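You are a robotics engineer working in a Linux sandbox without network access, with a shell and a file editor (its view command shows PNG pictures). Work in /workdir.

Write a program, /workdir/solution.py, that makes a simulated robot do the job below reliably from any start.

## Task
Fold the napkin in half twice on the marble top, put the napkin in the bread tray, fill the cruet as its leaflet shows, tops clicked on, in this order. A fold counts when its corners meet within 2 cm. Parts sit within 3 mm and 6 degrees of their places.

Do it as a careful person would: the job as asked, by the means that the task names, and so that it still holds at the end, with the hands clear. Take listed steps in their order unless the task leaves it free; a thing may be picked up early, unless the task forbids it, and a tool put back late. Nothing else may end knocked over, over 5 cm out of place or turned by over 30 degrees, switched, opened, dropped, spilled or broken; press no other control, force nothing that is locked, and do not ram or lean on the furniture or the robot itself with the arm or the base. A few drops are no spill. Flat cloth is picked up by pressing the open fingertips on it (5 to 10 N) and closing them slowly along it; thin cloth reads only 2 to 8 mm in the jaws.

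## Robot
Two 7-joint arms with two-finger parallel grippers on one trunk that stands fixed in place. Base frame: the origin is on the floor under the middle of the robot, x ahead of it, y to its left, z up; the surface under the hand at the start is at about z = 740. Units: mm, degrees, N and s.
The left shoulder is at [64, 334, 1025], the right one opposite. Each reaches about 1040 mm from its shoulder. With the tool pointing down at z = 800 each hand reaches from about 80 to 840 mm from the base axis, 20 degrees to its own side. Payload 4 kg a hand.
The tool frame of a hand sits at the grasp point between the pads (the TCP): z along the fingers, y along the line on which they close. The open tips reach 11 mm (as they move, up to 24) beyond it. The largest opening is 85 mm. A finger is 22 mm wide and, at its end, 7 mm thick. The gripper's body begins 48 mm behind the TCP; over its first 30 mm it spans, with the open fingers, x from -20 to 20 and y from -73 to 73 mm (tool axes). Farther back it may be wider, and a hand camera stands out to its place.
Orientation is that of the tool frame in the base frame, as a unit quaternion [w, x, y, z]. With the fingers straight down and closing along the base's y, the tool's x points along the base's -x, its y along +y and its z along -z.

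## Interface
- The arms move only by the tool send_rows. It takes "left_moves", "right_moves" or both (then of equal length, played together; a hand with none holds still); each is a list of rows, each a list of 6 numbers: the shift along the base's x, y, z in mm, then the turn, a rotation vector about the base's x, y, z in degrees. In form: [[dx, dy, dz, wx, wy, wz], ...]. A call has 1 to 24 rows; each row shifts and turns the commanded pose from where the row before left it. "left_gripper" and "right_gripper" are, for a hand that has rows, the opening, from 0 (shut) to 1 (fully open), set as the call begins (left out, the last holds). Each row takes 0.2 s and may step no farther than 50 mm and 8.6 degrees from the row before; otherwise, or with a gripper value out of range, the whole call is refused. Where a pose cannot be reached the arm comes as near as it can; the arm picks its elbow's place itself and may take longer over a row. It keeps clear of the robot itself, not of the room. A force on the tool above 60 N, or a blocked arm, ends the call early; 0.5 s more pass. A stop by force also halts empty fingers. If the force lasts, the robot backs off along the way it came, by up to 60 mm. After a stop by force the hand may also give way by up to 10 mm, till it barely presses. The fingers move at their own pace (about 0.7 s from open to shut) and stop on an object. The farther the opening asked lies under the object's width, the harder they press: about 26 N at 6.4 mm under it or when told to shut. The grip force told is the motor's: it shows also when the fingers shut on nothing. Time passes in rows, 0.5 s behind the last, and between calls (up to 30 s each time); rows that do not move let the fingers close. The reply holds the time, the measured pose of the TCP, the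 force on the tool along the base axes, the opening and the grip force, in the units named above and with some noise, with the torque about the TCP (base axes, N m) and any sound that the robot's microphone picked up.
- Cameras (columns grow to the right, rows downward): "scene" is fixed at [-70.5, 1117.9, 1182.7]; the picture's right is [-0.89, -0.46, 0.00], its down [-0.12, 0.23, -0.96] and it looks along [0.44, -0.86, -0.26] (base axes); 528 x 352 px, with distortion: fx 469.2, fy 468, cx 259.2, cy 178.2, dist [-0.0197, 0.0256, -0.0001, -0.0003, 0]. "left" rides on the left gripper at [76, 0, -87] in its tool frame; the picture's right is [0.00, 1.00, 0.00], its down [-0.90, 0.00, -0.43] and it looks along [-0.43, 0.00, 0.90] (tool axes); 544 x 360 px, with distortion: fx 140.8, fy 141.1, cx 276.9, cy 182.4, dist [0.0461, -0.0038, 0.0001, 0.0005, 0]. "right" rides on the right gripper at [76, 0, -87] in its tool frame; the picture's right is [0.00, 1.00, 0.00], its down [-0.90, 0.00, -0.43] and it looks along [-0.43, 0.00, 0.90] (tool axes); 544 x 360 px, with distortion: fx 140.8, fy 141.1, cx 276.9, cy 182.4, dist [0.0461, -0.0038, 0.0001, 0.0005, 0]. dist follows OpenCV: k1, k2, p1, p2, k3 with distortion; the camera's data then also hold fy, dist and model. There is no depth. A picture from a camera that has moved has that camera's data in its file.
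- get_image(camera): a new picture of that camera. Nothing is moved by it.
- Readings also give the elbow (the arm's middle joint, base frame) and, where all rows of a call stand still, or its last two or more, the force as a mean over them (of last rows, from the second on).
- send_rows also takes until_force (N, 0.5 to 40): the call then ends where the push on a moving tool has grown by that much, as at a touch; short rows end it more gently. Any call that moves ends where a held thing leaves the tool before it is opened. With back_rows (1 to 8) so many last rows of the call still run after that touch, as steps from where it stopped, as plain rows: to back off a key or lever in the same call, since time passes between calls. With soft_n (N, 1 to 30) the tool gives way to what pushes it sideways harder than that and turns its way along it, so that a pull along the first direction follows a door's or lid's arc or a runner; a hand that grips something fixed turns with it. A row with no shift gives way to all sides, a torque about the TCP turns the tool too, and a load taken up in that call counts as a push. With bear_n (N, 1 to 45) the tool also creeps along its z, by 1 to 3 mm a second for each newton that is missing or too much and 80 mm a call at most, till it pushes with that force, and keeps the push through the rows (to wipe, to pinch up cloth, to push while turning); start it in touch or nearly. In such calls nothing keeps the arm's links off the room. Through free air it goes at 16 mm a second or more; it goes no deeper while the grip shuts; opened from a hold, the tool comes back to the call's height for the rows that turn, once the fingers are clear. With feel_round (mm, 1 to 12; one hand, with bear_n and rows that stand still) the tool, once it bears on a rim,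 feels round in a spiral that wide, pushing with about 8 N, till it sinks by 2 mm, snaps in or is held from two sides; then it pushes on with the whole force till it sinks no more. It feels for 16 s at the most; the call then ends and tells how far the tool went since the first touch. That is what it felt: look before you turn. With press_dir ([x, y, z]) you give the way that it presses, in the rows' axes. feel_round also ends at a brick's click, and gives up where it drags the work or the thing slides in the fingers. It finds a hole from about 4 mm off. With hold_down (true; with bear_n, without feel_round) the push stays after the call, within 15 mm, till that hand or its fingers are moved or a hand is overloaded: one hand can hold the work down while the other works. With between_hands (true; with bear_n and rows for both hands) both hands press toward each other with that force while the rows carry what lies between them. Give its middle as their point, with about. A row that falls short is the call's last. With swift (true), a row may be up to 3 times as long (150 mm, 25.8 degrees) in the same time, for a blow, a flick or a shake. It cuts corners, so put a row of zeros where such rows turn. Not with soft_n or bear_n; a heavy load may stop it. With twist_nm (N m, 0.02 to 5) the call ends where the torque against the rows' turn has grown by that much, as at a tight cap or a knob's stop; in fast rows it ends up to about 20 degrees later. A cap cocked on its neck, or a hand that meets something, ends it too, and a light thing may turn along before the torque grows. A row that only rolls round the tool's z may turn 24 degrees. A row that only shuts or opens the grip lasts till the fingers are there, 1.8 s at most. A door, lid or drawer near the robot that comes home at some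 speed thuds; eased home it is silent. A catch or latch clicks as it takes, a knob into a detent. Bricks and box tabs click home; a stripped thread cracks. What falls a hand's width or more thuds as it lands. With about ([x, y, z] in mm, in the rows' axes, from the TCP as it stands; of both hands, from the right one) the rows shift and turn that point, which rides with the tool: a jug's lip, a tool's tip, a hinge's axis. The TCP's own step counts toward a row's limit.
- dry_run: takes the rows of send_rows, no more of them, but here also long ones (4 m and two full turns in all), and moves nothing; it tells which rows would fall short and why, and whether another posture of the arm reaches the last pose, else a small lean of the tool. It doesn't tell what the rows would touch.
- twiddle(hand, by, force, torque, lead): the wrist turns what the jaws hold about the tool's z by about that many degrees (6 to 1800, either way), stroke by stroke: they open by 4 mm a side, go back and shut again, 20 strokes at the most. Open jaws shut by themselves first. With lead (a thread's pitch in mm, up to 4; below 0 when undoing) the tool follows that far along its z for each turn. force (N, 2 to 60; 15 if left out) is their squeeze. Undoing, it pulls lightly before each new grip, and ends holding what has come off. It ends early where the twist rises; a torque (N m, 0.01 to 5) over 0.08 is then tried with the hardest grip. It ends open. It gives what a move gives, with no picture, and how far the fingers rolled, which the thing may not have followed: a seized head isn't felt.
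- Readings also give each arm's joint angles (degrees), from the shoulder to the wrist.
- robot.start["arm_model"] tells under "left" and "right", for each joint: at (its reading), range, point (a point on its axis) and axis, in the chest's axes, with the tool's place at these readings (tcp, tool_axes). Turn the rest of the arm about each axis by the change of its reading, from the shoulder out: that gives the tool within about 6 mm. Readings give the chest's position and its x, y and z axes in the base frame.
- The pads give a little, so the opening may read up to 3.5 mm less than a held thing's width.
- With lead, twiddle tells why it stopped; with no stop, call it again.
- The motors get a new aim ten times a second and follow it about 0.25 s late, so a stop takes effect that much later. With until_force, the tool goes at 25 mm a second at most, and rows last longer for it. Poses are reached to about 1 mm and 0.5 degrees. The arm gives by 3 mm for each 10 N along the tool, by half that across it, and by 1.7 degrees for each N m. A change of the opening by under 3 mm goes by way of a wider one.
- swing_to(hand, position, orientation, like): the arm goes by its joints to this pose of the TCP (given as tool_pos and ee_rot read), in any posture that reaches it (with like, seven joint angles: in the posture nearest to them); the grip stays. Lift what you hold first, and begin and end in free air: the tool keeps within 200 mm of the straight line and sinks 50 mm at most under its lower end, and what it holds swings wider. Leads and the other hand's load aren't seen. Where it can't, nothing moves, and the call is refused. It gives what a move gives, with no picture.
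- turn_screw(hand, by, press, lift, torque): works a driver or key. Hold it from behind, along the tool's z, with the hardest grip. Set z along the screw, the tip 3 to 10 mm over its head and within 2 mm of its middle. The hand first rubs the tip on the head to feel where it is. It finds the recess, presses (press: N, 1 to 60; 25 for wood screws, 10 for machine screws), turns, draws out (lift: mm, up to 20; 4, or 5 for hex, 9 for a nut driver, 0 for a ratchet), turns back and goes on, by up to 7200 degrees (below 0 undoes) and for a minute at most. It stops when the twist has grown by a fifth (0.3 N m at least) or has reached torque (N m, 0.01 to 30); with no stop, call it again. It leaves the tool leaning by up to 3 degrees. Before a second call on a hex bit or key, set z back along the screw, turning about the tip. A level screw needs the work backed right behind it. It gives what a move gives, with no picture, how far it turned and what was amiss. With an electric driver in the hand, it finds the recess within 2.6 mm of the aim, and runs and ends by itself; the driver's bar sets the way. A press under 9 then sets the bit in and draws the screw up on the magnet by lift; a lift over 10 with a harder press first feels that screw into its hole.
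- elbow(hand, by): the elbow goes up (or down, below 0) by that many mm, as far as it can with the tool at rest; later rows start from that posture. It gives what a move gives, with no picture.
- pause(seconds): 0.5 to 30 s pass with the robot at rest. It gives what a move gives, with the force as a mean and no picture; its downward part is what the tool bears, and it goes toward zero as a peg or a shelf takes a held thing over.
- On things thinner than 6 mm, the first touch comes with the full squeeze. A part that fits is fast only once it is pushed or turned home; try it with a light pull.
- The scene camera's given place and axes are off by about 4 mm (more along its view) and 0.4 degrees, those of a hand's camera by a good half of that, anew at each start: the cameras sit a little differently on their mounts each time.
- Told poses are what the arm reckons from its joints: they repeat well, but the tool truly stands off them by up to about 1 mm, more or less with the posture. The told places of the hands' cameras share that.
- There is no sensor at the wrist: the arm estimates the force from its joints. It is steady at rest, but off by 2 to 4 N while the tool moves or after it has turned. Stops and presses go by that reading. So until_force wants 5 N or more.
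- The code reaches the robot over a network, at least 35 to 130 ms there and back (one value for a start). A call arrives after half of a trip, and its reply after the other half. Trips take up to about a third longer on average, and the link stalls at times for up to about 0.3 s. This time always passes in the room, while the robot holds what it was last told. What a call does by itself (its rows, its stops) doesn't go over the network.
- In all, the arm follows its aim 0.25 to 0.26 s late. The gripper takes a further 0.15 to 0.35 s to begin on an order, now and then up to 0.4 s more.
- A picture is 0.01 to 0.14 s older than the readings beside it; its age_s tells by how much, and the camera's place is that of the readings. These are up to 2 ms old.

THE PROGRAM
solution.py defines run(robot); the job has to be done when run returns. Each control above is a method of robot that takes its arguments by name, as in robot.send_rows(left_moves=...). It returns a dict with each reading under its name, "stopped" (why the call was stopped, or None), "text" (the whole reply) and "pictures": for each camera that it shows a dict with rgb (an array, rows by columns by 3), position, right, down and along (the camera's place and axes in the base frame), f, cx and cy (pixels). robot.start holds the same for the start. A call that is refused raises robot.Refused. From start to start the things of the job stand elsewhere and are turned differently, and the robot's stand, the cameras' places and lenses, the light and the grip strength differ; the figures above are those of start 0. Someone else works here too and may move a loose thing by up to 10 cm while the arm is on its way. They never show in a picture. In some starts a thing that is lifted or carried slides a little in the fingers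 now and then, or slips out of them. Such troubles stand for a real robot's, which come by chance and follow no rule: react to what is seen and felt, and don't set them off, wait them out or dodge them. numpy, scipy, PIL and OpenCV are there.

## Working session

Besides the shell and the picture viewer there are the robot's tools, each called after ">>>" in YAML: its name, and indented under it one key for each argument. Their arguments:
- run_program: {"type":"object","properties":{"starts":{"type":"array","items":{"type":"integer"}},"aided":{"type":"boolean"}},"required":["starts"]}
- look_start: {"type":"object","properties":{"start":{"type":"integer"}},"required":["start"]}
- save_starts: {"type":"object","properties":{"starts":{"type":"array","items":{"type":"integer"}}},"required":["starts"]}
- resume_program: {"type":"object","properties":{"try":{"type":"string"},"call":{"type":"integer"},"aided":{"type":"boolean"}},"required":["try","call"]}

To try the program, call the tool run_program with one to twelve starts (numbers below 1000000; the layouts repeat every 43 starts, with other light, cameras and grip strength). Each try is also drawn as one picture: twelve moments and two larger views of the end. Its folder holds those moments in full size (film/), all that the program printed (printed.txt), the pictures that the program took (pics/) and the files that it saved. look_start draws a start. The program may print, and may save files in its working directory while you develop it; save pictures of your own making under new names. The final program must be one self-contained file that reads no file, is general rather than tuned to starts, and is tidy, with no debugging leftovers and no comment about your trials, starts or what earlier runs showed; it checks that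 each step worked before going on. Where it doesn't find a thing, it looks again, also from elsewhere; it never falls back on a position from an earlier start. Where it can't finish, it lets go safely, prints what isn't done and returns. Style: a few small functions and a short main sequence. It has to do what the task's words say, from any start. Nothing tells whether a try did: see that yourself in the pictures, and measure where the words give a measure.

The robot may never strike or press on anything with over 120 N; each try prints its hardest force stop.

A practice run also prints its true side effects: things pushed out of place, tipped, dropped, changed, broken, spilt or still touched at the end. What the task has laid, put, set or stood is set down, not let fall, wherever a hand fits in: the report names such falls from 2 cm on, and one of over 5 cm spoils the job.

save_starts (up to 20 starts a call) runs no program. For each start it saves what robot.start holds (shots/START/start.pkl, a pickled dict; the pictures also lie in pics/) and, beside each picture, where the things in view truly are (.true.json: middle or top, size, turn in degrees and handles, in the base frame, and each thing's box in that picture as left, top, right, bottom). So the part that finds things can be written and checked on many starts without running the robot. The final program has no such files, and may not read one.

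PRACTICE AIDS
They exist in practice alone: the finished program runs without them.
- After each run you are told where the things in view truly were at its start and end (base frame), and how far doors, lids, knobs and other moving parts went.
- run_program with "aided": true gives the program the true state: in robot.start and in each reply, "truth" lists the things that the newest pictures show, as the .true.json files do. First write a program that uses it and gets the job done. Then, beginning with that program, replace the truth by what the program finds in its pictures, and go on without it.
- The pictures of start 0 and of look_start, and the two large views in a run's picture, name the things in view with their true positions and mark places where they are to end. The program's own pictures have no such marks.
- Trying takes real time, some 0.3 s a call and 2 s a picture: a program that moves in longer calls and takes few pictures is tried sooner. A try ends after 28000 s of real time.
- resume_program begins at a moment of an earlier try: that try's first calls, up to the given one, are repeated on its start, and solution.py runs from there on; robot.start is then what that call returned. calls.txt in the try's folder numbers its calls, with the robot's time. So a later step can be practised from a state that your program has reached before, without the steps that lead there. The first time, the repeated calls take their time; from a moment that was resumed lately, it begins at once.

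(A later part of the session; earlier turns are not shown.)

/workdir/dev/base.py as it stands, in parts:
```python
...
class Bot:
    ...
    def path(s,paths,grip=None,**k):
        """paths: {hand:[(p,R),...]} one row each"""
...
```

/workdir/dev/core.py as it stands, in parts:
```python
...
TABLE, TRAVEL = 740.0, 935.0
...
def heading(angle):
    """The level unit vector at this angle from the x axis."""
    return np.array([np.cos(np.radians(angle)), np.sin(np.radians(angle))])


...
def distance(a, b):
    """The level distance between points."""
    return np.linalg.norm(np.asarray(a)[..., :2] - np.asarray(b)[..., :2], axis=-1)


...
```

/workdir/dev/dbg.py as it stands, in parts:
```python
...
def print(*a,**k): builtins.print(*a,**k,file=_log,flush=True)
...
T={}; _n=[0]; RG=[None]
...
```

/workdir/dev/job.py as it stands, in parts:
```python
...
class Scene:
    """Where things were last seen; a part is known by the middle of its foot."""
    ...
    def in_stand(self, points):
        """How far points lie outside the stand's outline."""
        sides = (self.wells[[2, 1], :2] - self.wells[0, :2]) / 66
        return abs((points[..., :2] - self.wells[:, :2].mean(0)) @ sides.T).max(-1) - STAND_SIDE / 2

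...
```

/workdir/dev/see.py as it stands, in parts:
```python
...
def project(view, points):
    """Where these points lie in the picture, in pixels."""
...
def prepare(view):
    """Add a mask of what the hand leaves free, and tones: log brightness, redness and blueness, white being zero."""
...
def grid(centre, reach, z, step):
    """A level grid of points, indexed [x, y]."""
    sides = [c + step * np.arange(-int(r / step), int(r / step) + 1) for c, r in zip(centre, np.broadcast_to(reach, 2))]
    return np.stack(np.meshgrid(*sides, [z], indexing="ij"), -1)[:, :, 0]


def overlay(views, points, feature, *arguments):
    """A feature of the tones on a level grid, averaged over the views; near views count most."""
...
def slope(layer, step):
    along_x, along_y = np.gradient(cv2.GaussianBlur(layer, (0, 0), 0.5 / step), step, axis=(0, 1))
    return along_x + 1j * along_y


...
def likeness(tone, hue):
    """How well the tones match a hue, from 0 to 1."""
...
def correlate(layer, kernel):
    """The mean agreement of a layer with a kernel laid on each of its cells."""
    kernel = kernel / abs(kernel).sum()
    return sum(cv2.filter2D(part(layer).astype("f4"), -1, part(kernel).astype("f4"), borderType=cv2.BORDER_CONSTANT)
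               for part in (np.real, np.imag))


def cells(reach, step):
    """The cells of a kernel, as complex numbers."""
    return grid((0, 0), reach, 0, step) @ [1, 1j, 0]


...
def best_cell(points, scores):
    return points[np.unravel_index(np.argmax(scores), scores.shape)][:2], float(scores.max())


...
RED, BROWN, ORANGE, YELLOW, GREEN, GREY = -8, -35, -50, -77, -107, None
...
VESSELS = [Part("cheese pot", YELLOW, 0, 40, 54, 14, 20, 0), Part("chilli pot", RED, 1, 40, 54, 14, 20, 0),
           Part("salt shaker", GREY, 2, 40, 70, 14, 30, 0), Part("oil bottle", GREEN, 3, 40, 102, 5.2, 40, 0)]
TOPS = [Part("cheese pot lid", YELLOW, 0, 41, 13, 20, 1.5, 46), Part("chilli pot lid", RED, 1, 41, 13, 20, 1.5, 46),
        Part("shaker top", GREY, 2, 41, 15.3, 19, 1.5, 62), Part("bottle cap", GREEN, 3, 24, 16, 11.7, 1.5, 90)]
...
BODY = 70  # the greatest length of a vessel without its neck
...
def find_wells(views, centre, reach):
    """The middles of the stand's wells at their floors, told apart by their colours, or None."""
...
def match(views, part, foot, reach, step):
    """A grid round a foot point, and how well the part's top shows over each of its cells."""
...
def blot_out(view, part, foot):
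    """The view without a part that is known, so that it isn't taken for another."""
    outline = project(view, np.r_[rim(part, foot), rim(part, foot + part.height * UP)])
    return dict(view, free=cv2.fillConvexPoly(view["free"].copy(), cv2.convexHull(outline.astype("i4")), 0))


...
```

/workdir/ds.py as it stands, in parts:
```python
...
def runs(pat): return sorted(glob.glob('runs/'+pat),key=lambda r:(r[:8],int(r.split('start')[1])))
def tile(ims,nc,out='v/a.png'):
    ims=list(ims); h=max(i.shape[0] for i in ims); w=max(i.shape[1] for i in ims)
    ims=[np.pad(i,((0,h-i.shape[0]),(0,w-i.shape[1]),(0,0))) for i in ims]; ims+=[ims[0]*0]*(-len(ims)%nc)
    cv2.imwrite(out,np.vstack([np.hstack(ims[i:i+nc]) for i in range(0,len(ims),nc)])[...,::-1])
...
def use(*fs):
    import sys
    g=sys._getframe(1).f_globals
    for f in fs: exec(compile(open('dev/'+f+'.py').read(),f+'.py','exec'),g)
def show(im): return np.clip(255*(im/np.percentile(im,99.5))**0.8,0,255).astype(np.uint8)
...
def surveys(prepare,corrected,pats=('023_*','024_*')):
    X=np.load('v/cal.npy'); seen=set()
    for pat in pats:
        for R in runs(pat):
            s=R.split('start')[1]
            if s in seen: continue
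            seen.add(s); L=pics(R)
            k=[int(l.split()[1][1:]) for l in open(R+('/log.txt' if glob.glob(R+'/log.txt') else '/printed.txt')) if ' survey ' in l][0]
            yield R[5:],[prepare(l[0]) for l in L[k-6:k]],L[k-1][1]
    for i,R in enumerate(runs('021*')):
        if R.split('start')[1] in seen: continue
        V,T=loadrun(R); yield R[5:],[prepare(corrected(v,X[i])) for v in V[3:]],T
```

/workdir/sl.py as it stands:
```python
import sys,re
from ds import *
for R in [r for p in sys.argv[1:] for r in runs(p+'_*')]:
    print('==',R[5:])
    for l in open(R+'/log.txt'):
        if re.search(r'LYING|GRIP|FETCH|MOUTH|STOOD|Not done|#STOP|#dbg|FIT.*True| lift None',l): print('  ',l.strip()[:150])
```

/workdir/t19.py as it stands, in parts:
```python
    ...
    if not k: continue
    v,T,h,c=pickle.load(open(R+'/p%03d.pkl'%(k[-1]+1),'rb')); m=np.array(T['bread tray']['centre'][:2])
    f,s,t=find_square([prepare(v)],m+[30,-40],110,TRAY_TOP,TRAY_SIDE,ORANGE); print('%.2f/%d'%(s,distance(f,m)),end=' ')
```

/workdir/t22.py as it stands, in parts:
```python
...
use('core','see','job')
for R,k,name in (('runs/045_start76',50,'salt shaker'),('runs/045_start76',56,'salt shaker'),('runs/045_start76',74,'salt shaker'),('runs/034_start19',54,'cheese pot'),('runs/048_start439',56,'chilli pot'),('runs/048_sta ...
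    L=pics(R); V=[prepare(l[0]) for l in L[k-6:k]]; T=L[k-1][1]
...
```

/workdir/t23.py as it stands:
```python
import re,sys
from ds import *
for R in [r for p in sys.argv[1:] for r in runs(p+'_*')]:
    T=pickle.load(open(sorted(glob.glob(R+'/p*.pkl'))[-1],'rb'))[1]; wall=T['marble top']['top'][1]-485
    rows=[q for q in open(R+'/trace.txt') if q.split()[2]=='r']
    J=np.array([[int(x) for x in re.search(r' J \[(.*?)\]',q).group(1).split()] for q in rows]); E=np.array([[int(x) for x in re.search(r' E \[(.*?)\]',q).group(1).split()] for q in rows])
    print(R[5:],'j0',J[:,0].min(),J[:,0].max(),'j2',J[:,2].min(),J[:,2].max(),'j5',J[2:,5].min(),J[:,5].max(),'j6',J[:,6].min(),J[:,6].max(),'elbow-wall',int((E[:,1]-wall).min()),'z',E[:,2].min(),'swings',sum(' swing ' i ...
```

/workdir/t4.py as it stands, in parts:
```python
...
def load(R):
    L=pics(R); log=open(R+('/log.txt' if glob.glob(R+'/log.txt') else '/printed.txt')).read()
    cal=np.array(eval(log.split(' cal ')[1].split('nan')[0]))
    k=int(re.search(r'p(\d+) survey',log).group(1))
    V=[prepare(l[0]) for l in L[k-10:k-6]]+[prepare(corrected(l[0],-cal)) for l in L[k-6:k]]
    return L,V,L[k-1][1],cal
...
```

```bash
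cd /workdir; python3 sl.py 051; python3 t23.py 051
```

```text
== 051_start450
   139 p27 LYING oil bottle err [  5. -19.] 0.26 106 -164.0 90 [551.0, -231.0, 760.0]
   139 p27 GRIP 40 (-256, 0) axis 106 room 14
   181 p27 FETCH True [511.0, 1.0, 760.0] 29.0 90 [500.  18. 760.]
   188 p28 MOUTH True
   213 p28 STOOD False [500.0, 20.0, 792.0] 180 None
   Not done oil bottle
   317 p50 LYING salt shaker err [ 69. 416.] 0.24 178 37.0 90 [513.0, -246.0, 760.0]
   317 p50 GRIP 40 (-234, 0) axis 127.0 room 61
   350 p50 FETCH False [510.0, 21.0, 862.0] -152.0 91 [500.  18. 760.]
   350 p50 STOOD False [510.0, 21.0, 862.0] 91 None
   363 p56 LYING salt shaker err [ 54. 151.] 0.24 0 -152.0 91 [510.0, 21.0, 862.0]
   363 p56 GRIP 40 (-62, -12) axis -62.0 room -8
   381 p56 FETCH False [721.0, 31.0, 760.0] -85.0 90 [500.  18. 760.]
   381 p56 STOOD False [721.0, 31.0, 760.0] 90 None
   425 p70 LYING salt shaker err [-1.  8.] 0.39 6 -85.0 90 [721.0, 32.0, 760.0]
   425 p70 GRIP 40 (-176, 12) axis 6 room 25
   462 p70 FETCH True [440.0, -8.0, 760.0] 20.0 90 [500.  18. 760.]
   476 p71 MOUTH False
   502 p71 STOOD False [440.0, -8.0, 760.0] 90 None
   Not done salt shaker
   553 p79 LYING chilli pot err [ 1. -1.] 0.31 96 -175.0 90 [555.0, -253.0, 760.0]
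   553 p79 GRIP 40 (-266, 0) axis 96 room 44
   595 p79 FETCH True [504.0, 19.0, 760.0] 33.0 91 [500.  18. 760.]
   602 p80 MOUTH False
   641 p80 STOOD True [501.0, 18.0, 768.0] 1 [500.  18. 740.]
   672 p83 FIT chilli pot True
   727 p91 LYING cheese pot err [-1.  0.] 0.25 72 -20.0 90 [579.0, -198.0, 760.0]
   727 p91 GRIP 40 (-286, 0) axis 72 room 35
   770 p91 FETCH True [500.0, 18.0, 760.0] -153.0 90 [500.  18. 760.]
   777 p92 MOUTH False
   817 p92 STOOD True [500.0, 18.0, 768.0] 1 [500.  18. 740.]
   853 p95 FIT cheese pot True
== 051_start452
   104 p20 LYING oil bottle err [  4. -15.] 0.29 104 -165.0 90 [566.0, -350.0, 760.0]
   104 p20 GRIP 40 (-258, 0) axis 104 room 30
   145 p20 FETCH True [508.0, 12.0, 760.0] 31.0 90 [500.  23. 760.]
   152 p21 MOUTH True
   182 p21 STOOD True [493.0, 22.0, 792.0] 172 [500.  23. 740.]
   209 p29 LYING oil bottle err [ 617. -110.] 0.06 0 -42.0 90 [157.0, -139.0, 66.0]
   209 p29 GRIP 40 (-131, -12) axis 48.0 room 45
   227 p29 lift None 0.0
   232 p29 FETCH False [157.0, -139.0, 66.0] -42.0 90 [500.  23. 760.]
   232 p29 STOOD False [157.0, -139.0, 66.0] 90 None
   246 p35 LYING oil bottle err [ 615. -126.] 0.07 90 -42.0 90 [157.0, -139.0, 66.0]
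   246 p35 GRIP 40 (-131, -12) axis 48.0 room 45
   263 p35 lift None 0.0
   268 p35 FETCH False [157.0, -139.0, 66.0] -42.0 90 [500.  23. 760.]
   268 p35 STOOD False [157.0, -139.0, 66.0] 90 None
   282 p41 LYING oil bottle err [ 615. -110.] 0.07 90 -42.0 90 [157.0, -139.0, 66.0]
   282 p41 GRIP 40 (-131, -12) axis 48.0 room 45
   299 p41 lift None 0.0
   305 p41 FETCH False [157.0, -139.0, 66.0] -42.0 90 [500.  23. 760.]
   305 p41 STOOD False [157.0, -139.0, 66.0] 90 None
   Not done oil bottle
   355 p49 LYING salt shaker err [306.  61.] 0.40 90 15.0 90 [522.0, -312.0, 760.0]
   355 p49 GRIP 40 (-253, 0) axis 105.0 room 43
   396 p49 FETCH True [500.0, 24.0, 760.0] -149.0 90 [500.  23. 760.]
   403 p50 MOUTH False
   443 p50 STOOD True [500.0, 23.0, 776.0] 1 [500.  23. 740.]
   473 p53 FIT salt shaker True
   535 p61 LYING chilli pot err [0. 1.] 0.28 74 167.0 90 [532.0, -266.0, 760.0]
   535 p61 GRIP 40 (-287, 0) axis 74 room 30
   578 p61 FETCH True [499.0, 25.0, 760.0] 33.0 89 [500.  23. 760.]
   585 p62 MOUTH True
   618 p62 STOOD True [498.0, 24.0, 768.0] 178 [500.  23. 740.]
   649 p65 FIT chilli pot True
   702 p73 LYING cheese pot err [-2.  4.] 0.29 96 -173.0 90 [524.0, -323.0, 760.0]
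   702 p73 GRIP 40 (-264, 0) axis 96 room 44
   743 p73 FETCH True [498.0, 25.0, 760.0] 34.0 89 [500.  23. 760.]
   750 p74 MOUTH True
   783 p74 STOOD True [500.0, 23.0, 768.0] 178 [500.  23. 740.]
   796 p81 LYING cheese pot err [ 206. -344.] 0.13 90 -27.0 178 [500.0, 23.0, 768.0]
   796 p81 GRIP 40 (-116, 0) axis 63.0 room 155
   834 p81 FETCH True [499.0, 24.0, 768.0] 29.0 178 [500.  23. 760.]
   841 p82 MOUTH False
== 051_start453
   Not done oil bottle
   212 p49 LYING salt shaker err [-142.  468.] 0.33 92 94.0 90 [568.0, -463.0, 760.0]
   212 p49 GRIP 70 (-89, -24) axis 184.0 room 8
   251 p49 FETCH True [512.0, 24.0, 760.0] 30.0 90 [510.  23. 760.]
   260 p50 MOUTH True
== 051_start454
   Not done oil bottle
   232 p49 LYING salt shaker err [2. 0.] 0.24 36 126.0 90 [458.0, -372.0, 760.0]
   232 p49 GRIP 40 (-145, 0) axis 36 room 29
   270 p49 FETCH True [427.0, 21.0, 760.0] -150.0 90 [420.  18. 760.]
   279 p50 MOUTH True
   313 p50 STOOD True [420.0, 18.0, 776.0] 1 [420.  18. 740.]
   343 p53 FIT salt shaker True
   394 p61 LYING chilli pot err [4. 3.] 0.23 74 -15.0 90 [480.0, -333.0, 760.0]
   394 p61 GRIP 40 (-285, 0) axis 74 room 34
   439 p61 FETCH True [423.0, 24.0, 760.0] -150.0 90 [420.  18. 760.]
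   447 p62 MOUTH False
   488 p62 STOOD True [420.0, 17.0, 768.0] 0 [420.  18. 740.]
   520 p65 FIT chilli pot True
   575 p73 LYING cheese pot err [2. 1.] 0.19 70 -19.0 90 [432.0, -337.0, 760.0]
   575 p73 GRIP 40 (-290, 0) axis 70 room 46
   617 p73 FETCH True [424.0, 23.0, 760.0] -151.0 90 [420.  18. 760.]
   626 p74 MOUTH False
   665 p74 STOOD True [421.0, 15.0, 768.0] 0 [420.  18. 740.]
   698 p77 FIT cheese pot True
051_start450 j0 -20 71 j2 -31 54 j5 25 104 j6 -108 124 elbow-wall 69 z 1154 swings 17
051_start452 j0 -27 69 j2 -43 46 j5 24 106 j6 -128 123 elbow-wall 62 z 1161 swings 25
051_start453 j0 0 76 j2 -3 44 j5 37 90 j6 -75 97 elbow-wall 167 z 1190 swings 1
051_start454 j0 -17 70 j2 -40 43 j5 10 86 j6 -97 129 elbow-wall 93 z 1213 swings 15
```

```bash
cd /workdir && cat > t24.py <<'E'
from ds import *
import re
use('core','see','job')
ims=[]
for R in runs('049_*')+runs('051_*'):
    L=open(R+'/log.txt').read().split('\n'); P=None
    for i,l in enumerate(L):
        if ' MOUTH ' in l:
            k=int(l.split()[1][1:]); v,T,_,_=pickle.load(open(R+'/p%03d.pkl'%k,'rb'))
            name=[q for q in L[:i] if ' LYING ' in q][-1].split('LYING ')[1].split(' err')[0]
            c=project(v,np.array(T[name]['centre'])).astype(int)
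            im=np.ascontiguousarray(cv2.resize(show(v['rgb'])[max(c[1]-75,0):c[1]+45,c[0]-60:c[0]+60],(200,200),interpolation=cv2.INTER_CUBIC))
            cv2.putText(im,'%s %s %s'%(R[-3:],l.split()[-1],L[i-1].split()[-5 if 0 else 3][:4]),(2,14),0,0.5,(255,0,255),1); ims.append(im)
            print(R[5:],k,name,l.split()[-1],L[i-1].strip()[:70])
tile(ims,6)
E
python3 t24.py; for s in 450 452 454; do awk '{ if (match($0,/E \[[^]]*\]/)) { e=substr($0,RSTART+3,RLENGTH-4); split(e,a," "); if (a[2]<-405) print } }' runs/051_start$s/trace.txt | sed 's/send_ r//; s/F \[[^]]*\]//' | cut -c1-140 | head -6; done
```

```text
049_start450 21 cheese pot True pin cheese pot 0.44 (array([-1.2, -1. ]), array([-589.2,  -18. ]))
049_start451 21 cheese pot True pin cheese pot 0.38 (array([-0.6, -0. ]), array([-392.6,  -18. ]))
049_start451 33 chilli pot True pin chilli pot 0.60 (array([-0.8,  1.5]), array([-388.8,  -22.5]))
049_start452 21 cheese pot False pin cheese pot 0.21 None
051_start450 28 oil bottle True pin oil bottle 0.38 (array([ 1.1, -2.8]), array([-509.9,   -3.8]))
051_start450 71 salt shaker False pin salt shaker 0.02 None
051_start450 80 chilli pot False pin chilli pot 0.17 None
051_start450 92 cheese pot False pin cheese pot 0.21 None
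051_start452 21 oil bottle True pin oil bottle 0.34 (array([1.8, 0.3]), array([-506.2,  -11.7]))
051_start452 50 salt shaker False pin salt shaker 0.17 None
051_start452 62 chilli pot True pin chilli pot 0.23 (array([ 6.5, -0.7]), array([-492.5,  -25.7]))
051_start452 74 cheese pot True pin cheese pot 0.23 (array([-4.9, -5.2]), array([-502.9,  -30.2]))
051_start452 82 cheese pot False pin cheese pot 0.15 None
051_start453 50 salt shaker True pin salt shaker 0.62 (array([1.8, 0.7]), array([-510.2,  -23.3]))
051_start454 50 salt shaker True pin salt shaker 0.50 (array([6.7, 3.9]), array([-419.3,  -17.1]))
051_start454 62 chilli pot False pin chilli pot 0.19 None
051_start454 74 cheese pot False pin cheese pot 0.18 None
675.3  9 {'right_gripper': 0.6588235294117647} [ 603.2 -428.2  935.8] [-90.  -8.]  E [ 310 -431 1347] J [-20  40 -27  74  27  71  79] g 56.0
175.7  6 {} [561.1 -84.8 934.3] [-60.   50.4]  E [ 412 -422 1235] J [-13  60 -42  61 -12  81 107] g 55.4 
483.6  6 {'right_gripper': 0.6588235294117647} [ 579.8 -362.   934.9] [-105.    0.]  E [ 294 -434 1357] J [-22  38 -33  79  21  68  61] g 56
611.0  6 {} [560.3 -81.6 935.3] [-59.9  50.1]  E [ 413 -423 1234] J [-13  60 -43  61 -11  80 107] g 56.1 
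666.4  11 {} [ 527.4 -359.2  935.2] [-76.4   0. ]  E [ 255 -438 1382] J [-27  32 -36  90  20  63  89] g 39.6 
775.9  6 {} [560.9 -81.8 935.2] [-60.1  50.1]  E [ 413 -422 1234] J [-13  60 -42  62 -12  80 108] g 56.8 
305.9  6 {} [480.2 -88.2 935. ] [-60.   50.1]  E [ 361 -407 1308] J [-13  48 -30  83 -26  72 120] g 56.4 
```

View /workdir/v/a.png

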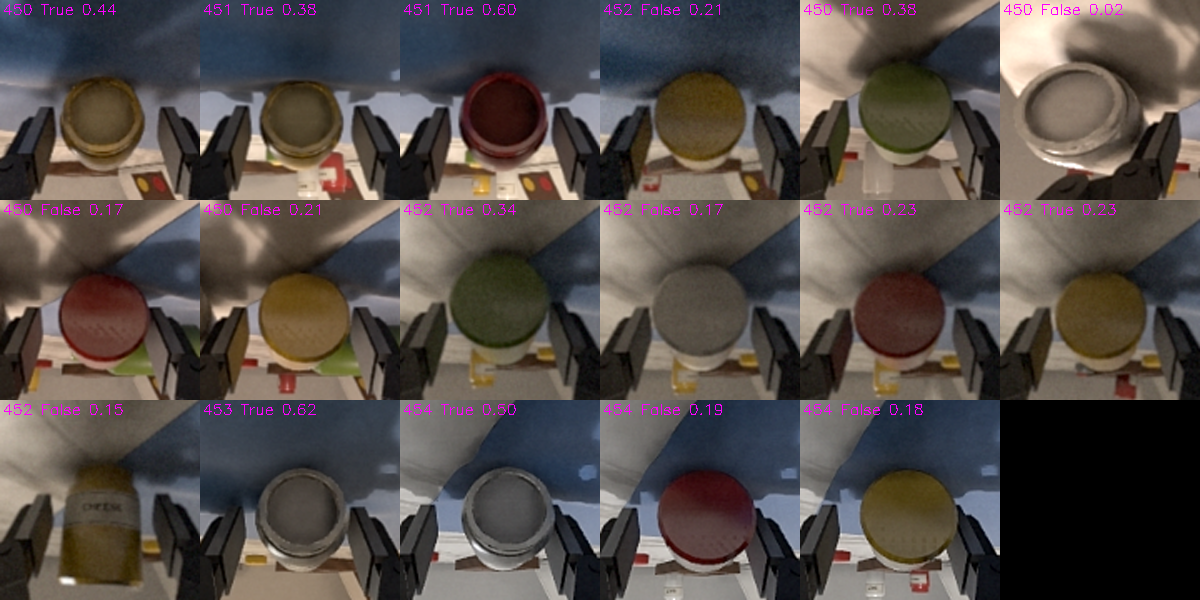

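```bash
cd /workdir && cat > t25.py <<'E'
from ds import *
import re,pickle,os
use('core','see','job')
def samples():
    for R in runs('049_*')+runs('051_*')+['runs/045_start76','runs/048_start439','runs/034_start19']+runs('046_*')+runs('048_start44*'):
        lg=R+'/log.txt' if os.path.exists(R+'/log.txt') else R+'/printed.txt'
        ks=sorted({int(l.split()[1][1:]) for l in open(lg) if ' survey ' in l})
        if R[5:8] in('046','048') and '439' not in R: ks=ks[1:2]
        for k in ks:
            L=[pickle.load(open(R+'/p%03d.pkl'%i,'rb')) for i in range(k-5,k+1)]
            if all(l[2]=='right' for l in L): yield R[5:].replace('_start','-'),k,[l[0] for l in L],L[-1][1]
out=[]
for n,k,V,T in samples():
    lying=[p for p in VESSELS if T[p.name]['tilt'] in range(80,100) and 750<T[p.name]['centre'][2]<770]
    out.append((n,k,V,T,lying))
seen=set(); keep=[]
for o in out:
    key=(o[0],tuple((p.name,tuple(o[3][p.name]['centre'])) for p in o[4]))
    c=sum(1 for q in keep if q[5]==key)
    if c<(2 if o[4] else 1): keep.append(o+(key,))
pickle.dump([(n,k,V,T,[p.name for p in ly]) for n,k,V,T,ly,_ in keep],open('v/lying.pkl','wb'))
print(len(keep))
up={p.name:[] for p in VESSELS}; ly={p.name:[] for p in VESSELS}
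ims=[]
for n,k,V,T,lying,_ in keep:
    V=[prepare(v) for v in V]
    sc=Scene.__new__(Scene); sc.front=T['marble top']['top'][0]-350; sc.wall=T['marble top']['top'][1]-485
    sc.wells=find_wells(V,(sc.front+280,sc.wall+230),(170,200))
    if sc.wells is None: continue
    for p in VESSELS:
        t=T[p.name]; f=np.r_[t['centre'][:2],t['centre'][2]-p.height/2]
        if p in lying or (t['tilt']<5 and f[2]<743):
            pts,s=match(V,p,np.array([sc.front+230,sc.wall+295,TABLE]),(220,275),1.5); spot,score=best_cell(pts,s*(sc.in_stand(pts)>8))
            if p in lying: ly[p.name].append('%.2f'%score)
            else: up[p.name].append('%.2f'%score)
        if t['tilt']<5: V=[blot_out(v,p,f) for v in V]
        if p in lying and p.hue is GREY:
            P=grid(t['centre'][:2],70,760,1); b=overlay(V,P,lambda tone:tone[...,0]); e=abs(overlay(V,P,edges,1))
            ims+=[cv2.resize(np.dstack([np.clip(200+250*(b-np.median(b)),0,255).astype('u1')]*3)[::-1,::-1],(170,170))]
for p in up: print(p,'up',*sorted(up[p])[:12],'| lying',*sorted(ly[p]))
tile(ims,7)
E
python3 t25.py
```

```text
58
cheese pot up 0.30 0.31 0.31 0.34 0.36 0.36 0.36 0.37 0.38 0.38 0.38 0.40 | lying 0.05 0.05 0.06 0.06 0.07 0.07 0.08 0.10
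chilli pot up 0.43 0.44 0.46 0.47 0.48 0.50 0.50 0.50 0.50 0.51 0.51 0.51 | lying 0.04 0.04 0.05 0.07 0.14 0.16 0.17 0.22
salt shaker up 0.26 0.29 0.32 0.33 0.33 0.35 0.36 0.37 0.38 0.40 0.40 0.42 | lying 0.17 0.18 0.18 0.18 0.19 0.20 0.20 0.21 0.22 0.23
oil bottle up 0.50 0.65 0.70 0.77 0.77 0.78 0.78 0.80 0.81 0.81 0.81 0.81 | lying 0.13 0.15 0.17 0.20 0.20 0.22 0.22 0.26 0.31 0.31 0.33 0.33 0.33 0.38 0.43
```

View /workdir/v/a.png

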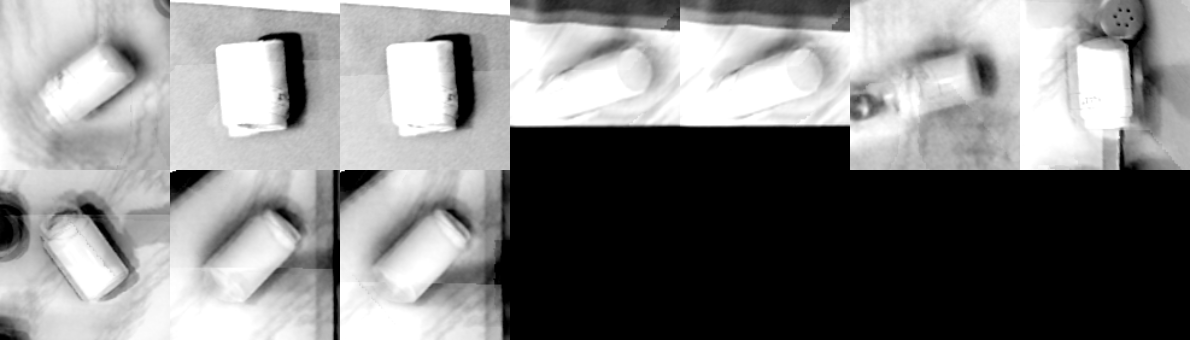

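```bash
cd /workdir && cat runs/04[5689]_*/log.txt runs/041_*/log.txt | grep " pin " | grep array | grep -v "\-[3-5][0-9][0-9]\." | sed 's/ *pin //; s/ (array.*//' | python3 -c "
import sys,collections
d=collections.defaultdict(list)
for l in sys.stdin: n,s=l.rsplit(' ',1); d[n].append(float(s))
for n in d: print(n,len(d[n]),sorted(d[n])[:8])"
grep -h "pin oil" runs/051_start45[034]/log.txt | cut -c1-90 | head -24
cat > t26.py <<'E'
from ds import *
import time
use('core','see','job')
def figure(tone,hue):
    return likeness(tone,hue)*(np.exp(tone[...,0])*2.5 if hue is GREY else 1)
def find_lying(views,part,centre,reach,W=8):
    half=np.array([min(part.height,BODY),part.width])/2
    points=grid(centre,np.add(reach,50),TABLE+half[1],2); layer=overlay(views,points,figure,part.hue); found=[]
    if part.hue is GREY: layer=overlay(views,points,lambda t:t[...,0])*3-2*(1-overlay(views,points,likeness,GREY))
    for axis in range(0,180,6):
        at=cells(50,2)/complex(*heading(axis))
        beyond,beside=abs(at.real)-half[0],abs(at.imag)-half[1]
        out=np.maximum(beyond,beside)
        ends=[(beyond>beside)&(s*at.real>0) for s in(-1,1)]+[(beyond<=beside)&(s*at.imag>0) for s in(-1,1)]
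        steps=np.sort([2*correlate(layer,e*-out*np.exp(-(out/W)**2)/ (1) - 0) if 0 else correlate(layer,1.0*(e&(out<0)&(out>-W)))-correlate(layer,1.0*(e&(out>0)&(out<W))) for e in ends],axis=0)
        s=(MIX@steps.reshape(4,-1)).reshape(layer.shape)
        found.append((*best_cell(points[25:-25,25:-25],s[25:-25,25:-25]),axis,s))
    b=max(found,key=lambda b:b[1]); return b[:3],points,np.max([f[3] for f in found],axis=0)
D=pickle.load(open('v/lying.pkl','rb'))
MIX=np.array([.6,.4,0,0])
for n,k,V,T,lying in D:
    if not lying: continue
    V=[prepare(v) for v in V]; front=T['marble top']['top'][0]-350; wall=T['marble top']['top'][1]-485
    for p in VESSELS+TOPS:
        t=T[p.name]
        if t['tilt']<8: V=[blot_out(v,p,np.r_[t['centre'][:2],t['foot_top_z'][0]]) for v in V]
    for p in VESSELS:
        if p.name in lying:
            t0=time.time(); (spot,score,axis),P,S=find_lying(V,p,(front+230,wall+350),(200,330)); t=T[p.name]
            P,S=P[25:-25,25:-25],S[25:-25,25:-25]; far=distance(P,t['centre'])>50
            e=(spot-t['centre'][:2])@np.array([heading(t['yaw']+90),heading(t['yaw'])]).T
            print(n,k,p.name[:6],e,'%.2f'%score,'turn',(axis-t['yaw'])%180-90,'true %.2f false %.2f'%(S[~far].max(),S[far].max()),'%.1fs'%(time.time()-t0))
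E
python3 t26.py
```

```text
cheese pot 132 [0.24, 0.25, 0.25, 0.28, 0.28, 0.28, 0.29, 0.29]
well 144 [0.47, 0.56, 0.6, 0.61, 0.61, 0.62, 0.62, 0.64]
chilli pot 142 [0.23, 0.37, 0.4, 0.44, 0.44, 0.45, 0.46, 0.49]
salt shaker 128 [0.24, 0.25, 0.3, 0.31, 0.34, 0.35, 0.36, 0.37]
oil bottle 123 [0.27, 0.28, 0.3, 0.34, 0.34, 0.34, 0.43, 0.51]
cheese pot lid 72 [0.53, 0.53, 0.53, 0.53, 0.54, 0.56, 0.56, 0.57]
chilli pot lid 73 [0.47, 0.47, 0.48, 0.52, 0.62, 0.63, 0.64, 0.64]
shaker top 74 [0.25, 0.28, 0.37, 0.38, 0.38, 0.39, 0.4, 0.41]
bottle cap 68 [0.35, 0.38, 0.38, 0.38, 0.41, 0.41, 0.42, 0.44]
     pin oil bottle 0.97 (array([-0.4,  0.3]), array([ 0.1, -0.7]))
     pin oil bottle 0.94 (array([ 0.5, -0.6]), array([ 0.5, -1.3]))
     pin oil bottle 0.15 None
     pin oil bottle 0.38 (array([ 1.1, -2.8]), array([-509.9,   -3.8]))
     pin oil bottle 0.29 (array([1.6, 7.8]), array([-10.4, -10.7]))
     pin oil bottle 0.37 (array([-2.8,  7.8]), array([-13.2,  -2.8]))
     pin oil bottle 0.94 (array([-0.8,  0.8]), array([-0.8,  0.8]))
     pin oil bottle 0.91 (array([ 0.6, -0.8]), array([-0.2,  0.1]))
     pin oil bottle 0.02 None
     pin oil bottle 0.00 None
     pin oil bottle 0.00 None
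     pin oil bottle 0.91 (array([0.8, 0.7]), array([1.8, 0.7]))
     pin oil bottle 0.88 (array([ 0.6, -0.5]), array([2.4, 0.2]))
     pin oil bottle 0.00 None
     pin oil bottle 0.00 None
     pin oil bottle 0.00 None
049-450 20 cheese [1.4 0. ] 0.38 turn 3.0 true 0.38 false 0.16 2.8s
049-450 60 chilli [2.8 0.1] 0.51 turn 1.0 true 0.51 false 0.21 2.9s
049-450 66 chilli [2.8 0.1] 0.62 turn 1.0 true 0.62 false 0.20 2.8s
049-451 20 cheese [ 1.8 -1.4] 0.56 turn -1.0 true 0.56 false 0.15 2.8s
049-451 32 chilli [ 0.9 -0.5] 0.44 turn -11.0 true 0.44 false 0.20 2.7s
049-452 20 cheese [-0.9  1.8] 0.50 turn -10.0 true 0.50 false 0.14 2.8s
051-450 20 oil bo [18.  -1.1] 0.37 turn 2.0 true 0.37 false 0.09 2.8s
051-450 27 oil bo [18.  -1.1] 0.36 turn 2.0 true 0.36 false 0.09 2.7s
051-450 50 salt s [319.  277.9] 0.98 turn 71.0 true 0.59 false 0.98 2.9s
051-450 62 salt s [ 2.3 -3.8] 2.15 turn -17.0 true 2.15 false 1.05 2.7s
051-450 62 oil bo [-8.3  1.9] 0.40 turn 10.0 true 0.40 false 0.09 2.7s
051-450 70 salt s [ 0.3 -4. ] 2.24 turn -17.0 true 2.24 false 1.06 2.8s
051-450 70 oil bo [-8.3  1.9] 0.40 turn 10.0 true 0.40 false 0.09 2.8s
051-450 79 chilli [3.  0.3] 0.55 turn -5.0 true 0.55 false 0.20 2.8s
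051-450 79 salt s [123.  188.4] 0.97 turn 88.0 true 0.60 false 0.97 2.8s
051-450 79 oil bo [-13.    0.1] 0.36 turn -2.0 true 0.36 false 0.13 2.8s
051-450 91 cheese [0. 0.] 0.52 turn 2.0 true 0.52 false 0.15 2.7s
051-450 91 salt s [123.7 186.5] 0.94 turn 88.0 true 0.60 false 0.94 2.7s
051-450 91 oil bo [-13.    0.1] 0.36 turn -2.0 true 0.36 false 0.12 2.7s
051-452 20 oil bo [16.7 -0.7] 0.39 turn 3.0 true 0.39 false 0.08 2.7s
051-452 49 salt s [202.2 365.8] 0.95 turn 15.0 true 0.39 false 0.95 2.9s
051-452 61 chilli [0.2 1. ] 0.52 turn -11.0 true 0.52 false 0.24 2.8s
051-452 73 cheese [-1.1  0.9] 0.55 turn -7.0 true 0.55 false 0.15 2.8s
051-453 20 oil bo [-7.2  1.1] 0.25 turn 11.0 true 0.25 false 0.09 2.8s
051-453 27 oil bo [-9.2  0.9] 0.26 turn 11.0 true 0.26 false 0.09 2.8s
051-453 49 salt s [109.3 415.6] 1.08 turn 68.0 true 0.84 false 1.08 2.9s
051-453 49 oil bo [14.   0.7] 0.26 turn -7.0 true 0.26 false 0.11 2.8s
051-454 20 oil bo [-17.1   0.7] 0.23 turn 3.0 true 0.23 false 0.10 2.8s
051-454 27 oil bo [-4.9  0.8] 0.22 turn 9.0 true 0.22 false 0.11 2.8s
051-454 49 salt s [ -83.4 -142.2] 0.87 turn 54.0 true 0.62 false 0.87 2.9s
051-454 49 oil bo [-19.1   1.3] 0.32 turn -2.0 true 0.32 false 0.10 2.8s
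051-454 61 chilli [1.2 0.7] 0.50 turn 3.0 true 0.50 false 0.25 2.7s
051-454 61 oil bo [-17.1   1. ] 0.32 turn 4.0 true 0.32 false 0.10 2.8s
051-454 73 cheese [-0.6  1.3] 0.51 turn 1.0 true 0.51 false 0.15 2.8s
051-454 73 oil bo [-19.1   1.3] 0.32 turn -2.0 true 0.32 false 0.10 2.8s
045-76 50 salt s [-23.1 146. ] 0.91 turn 86.0 true 0.48 false 0.91 2.8s
045-76 56 salt s [-21.7 147.4] 0.91 turn 86.0 true 0.56 false 0.91 2.9s
048-439 56 chilli [0. 0.] 0.46 turn 5.0 true 0.46 false 0.21 2.8s
048-439 62 chilli [0. 0.] 0.46 turn 5.0 true 0.46 false 0.21 2.8s
034-19 54 cheese [ 1.5 -7. ] 0.51 turn -16.0 true 0.51 false 0.16 2.9s
034-19 60 cheese [-1.3 -4.3] 0.54 turn -10.0 true 0.54 false 0.15 2.7s
```

```bash
cd /workdir && cat > t26.py <<'E'
from ds import *
import time,sys
from multiprocessing import Pool
use('core','see','job')
cv2.setNumThreads(1)
def rising(tone,hue):
    slopes=slope(tone[...,0] if hue is GREY else likeness(tone,hue)*0.4,2)
    return slopes/np.hypot(abs(slopes),SAT)
def find_lying(views,part,centre,reach):
    half=np.array([min(part.height,BODY),part.width])/2
    points=grid(centre,np.add(reach,50),TABLE+half[1],2); found=[]
    layer=overlay(views,points,rising,part.hue); colour=overlay(views,points,likeness,part.hue); lines=overlay(views,points,edges,2)
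    for axis in range(0,180,5):
        spin=complex(*heading(axis)); at=cells(50,2)/spin
        beyond,beside=abs(at.real)-half[0],abs(at.imag)-half[1]
        out=np.maximum(beyond,beside); inward=np.where(beyond>beside,-np.sign(at.real),-1j*np.sign(at.imag))
        sides=np.maximum([correlate(layer,np.exp(-((out-OFF)/(W*(1 if d.imag else E)))**2)*(inward==d)*d*spin) for d in (1,-1,1j,-1j)],0)
        col=correlate(colour,1.0*(out<0))
        if MODE==0: s=np.prod(sides+EPS,0)**.25-EPS
        if MODE==1: s=np.sqrt((np.sqrt(sides[2]*sides[3]))*(sides[0]+sides[1])/2)
        if MODE==2: s=np.sqrt((np.prod(sides+EPS,0)**.25-EPS).clip(0)*correlate(lines,np.exp(-(out/2.5)**2)*np.sign(beyond-beside)*spin**2).clip(0))
        s=s*col
        found.append((*best_cell(points[25:-25,25:-25],s[25:-25,25:-25]),axis,s))
    b=max(found,key=lambda b:b[1]); return b[:3],points,np.max([f[3] for f in found],axis=0)
D=[d for d in pickle.load(open('v/lying.pkl','rb')) if d[4]]
def work(a):
    global MODE,SAT,W,E,OFF,EPS
    (MODE,SAT,W,E,OFF,EPS),i=a; n,k,V,T,lying=D[i]; res=[]
    V=[prepare(v) for v in V]; front=T['marble top']['top'][0]-350; wall=T['marble top']['top'][1]-485
    for p in VESSELS+TOPS:
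        t=T[p.name]
        if t['tilt']<8: V=[blot_out(v,p,np.r_[t['centre'][:2],t['foot_top_z'][0]]) for v in V]
    for p in VESSELS:
        if p.name in lying:
            (spot,score,axis),P,S=find_lying(V,p,(front+230,wall+350),(200,330)); t=T[p.name]
            P,S=P[25:-25,25:-25],S[25:-25,25:-25]; far=distance(P,t['centre'])>50
            e=(spot-t['centre'][:2])@np.array([heading(t['yaw']+90),heading(t['yaw'])]).T
            res.append((p.well,*abs(e),abs((axis-t['yaw'])%180-90),S[~far].max(),S[far].max()))
    return res
if __name__=='__main__':
  with Pool(4) as pool:
    for cfg in eval(sys.argv[1]):
        r=np.array(sum(pool.map(work,[(cfg,i) for i in range(len(D))]),[])); print(cfg)
        for w,name in (([0,1],'pots'),([3],'bottle'),([2],'salt')):
            q=r[np.isin(r[:,0],w)]; ok=q[q[:,4]>q[:,5]]
            print('  ',name,len(ok),'/',len(q),'along',ok[:,1].mean().round(1),ok[:,1].max().round(0),'across',ok[:,2].max().round(1),'turn',ok[:,3].mean().round(1),ok[:,3].max(),'true %.2f..%.2f false<%.2f'%(q[:,4].min(),q[:,4].max(),q[:,5].max()),' '.join('%.2f/%.2f'%tuple(x[4:]) for x in q) if name=='salt' else '')
E
nproc; time python3 t26.py "[(0,.02,3,1.5,1,.05),(1,.02,3,1.5,1,.05),(2,.02,3,1.5,1,.05),(0,.04,3,1.5,1,.02)]" 2>&1 | cut -c1-230
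```

```text
2
(0, 0.02, 3, 1.5, 1, 0.05)
   pots 16 / 16 along 1.4 3.0 across 5.6 turn 3.5 16.0 true 0.21..0.35 false<0.13 
   bottle 15 / 15 along 16.9 20.0 across 3.6 turn 1.2 2.0 true 0.15..0.25 false<0.06 
   salt 1 / 10 along 1.9 2.0 across 1.1 turn 1.0 1.0 true 0.18..0.45 false<0.50 0.34/0.44 0.45/0.50 0.44/0.49 0.33/0.44 0.34/0.41 0.21/0.39 0.37/0.30 0.18/0.28 0.26/0.34 0.29/0.36
(1, 0.02, 3, 1.5, 1, 0.05)
   pots 16 / 16 along 1.3 3.0 across 5.6 turn 3.5 16.0 true 0.21..0.35 false<0.14 
   bottle 15 / 15 along 17.5 21.0 across 3.6 turn 1.2 2.0 true 0.17..0.29 false<0.07 
   salt 2 / 10 along 1.7 2.0 across 6.2 turn 0.5 1.0 true 0.20..0.50 false<0.49 0.35/0.43 0.50/0.49 0.48/0.49 0.32/0.43 0.33/0.41 0.25/0.39 0.37/0.30 0.20/0.28 0.25/0.36 0.28/0.37
(2, 0.02, 3, 1.5, 1, 0.05)
   pots 16 / 16 along 1.0 3.0 across 4.3 turn 1.9 6.0 true 0.21..0.38 false<0.15 
   bottle 15 / 15 along 17.6 20.0 across 3.5 turn 1.6 7.0 true 0.15..0.27 false<0.06 
   salt 3 / 10 along 0.9 1.0 across 8.1 turn 0.3 1.0 true 0.19..0.40 false<0.35 0.25/0.32 0.40/0.35 0.40/0.34 0.23/0.32 0.24/0.31 0.19/0.26 0.30/0.24 0.19/0.22 0.24/0.25 0.25/0.25
(0, 0.04, 3, 1.5, 1, 0.02)
   pots 16 / 16 along 1.2 3.0 across 5.6 turn 3.4 16.0 true 0.18..0.32 false<0.11 
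   bottle 15 / 15 along 16.9 20.0 across 2.9 turn 1.2 2.0 true 0.11..0.22 false<0.05 
   salt 3 / 10 along 2.9 3.0 across 6.3 turn 3.7 5.0 true 0.14..0.42 false<0.39 0.29/0.34 0.42/0.39 0.41/0.39 0.24/0.34 0.25/0.32 0.19/0.28 0.33/0.25 0.14/0.21 0.23/0.26 0.24/0.29
real	3m19.135s
user	6m25.482s
sys	0m1.531s
```

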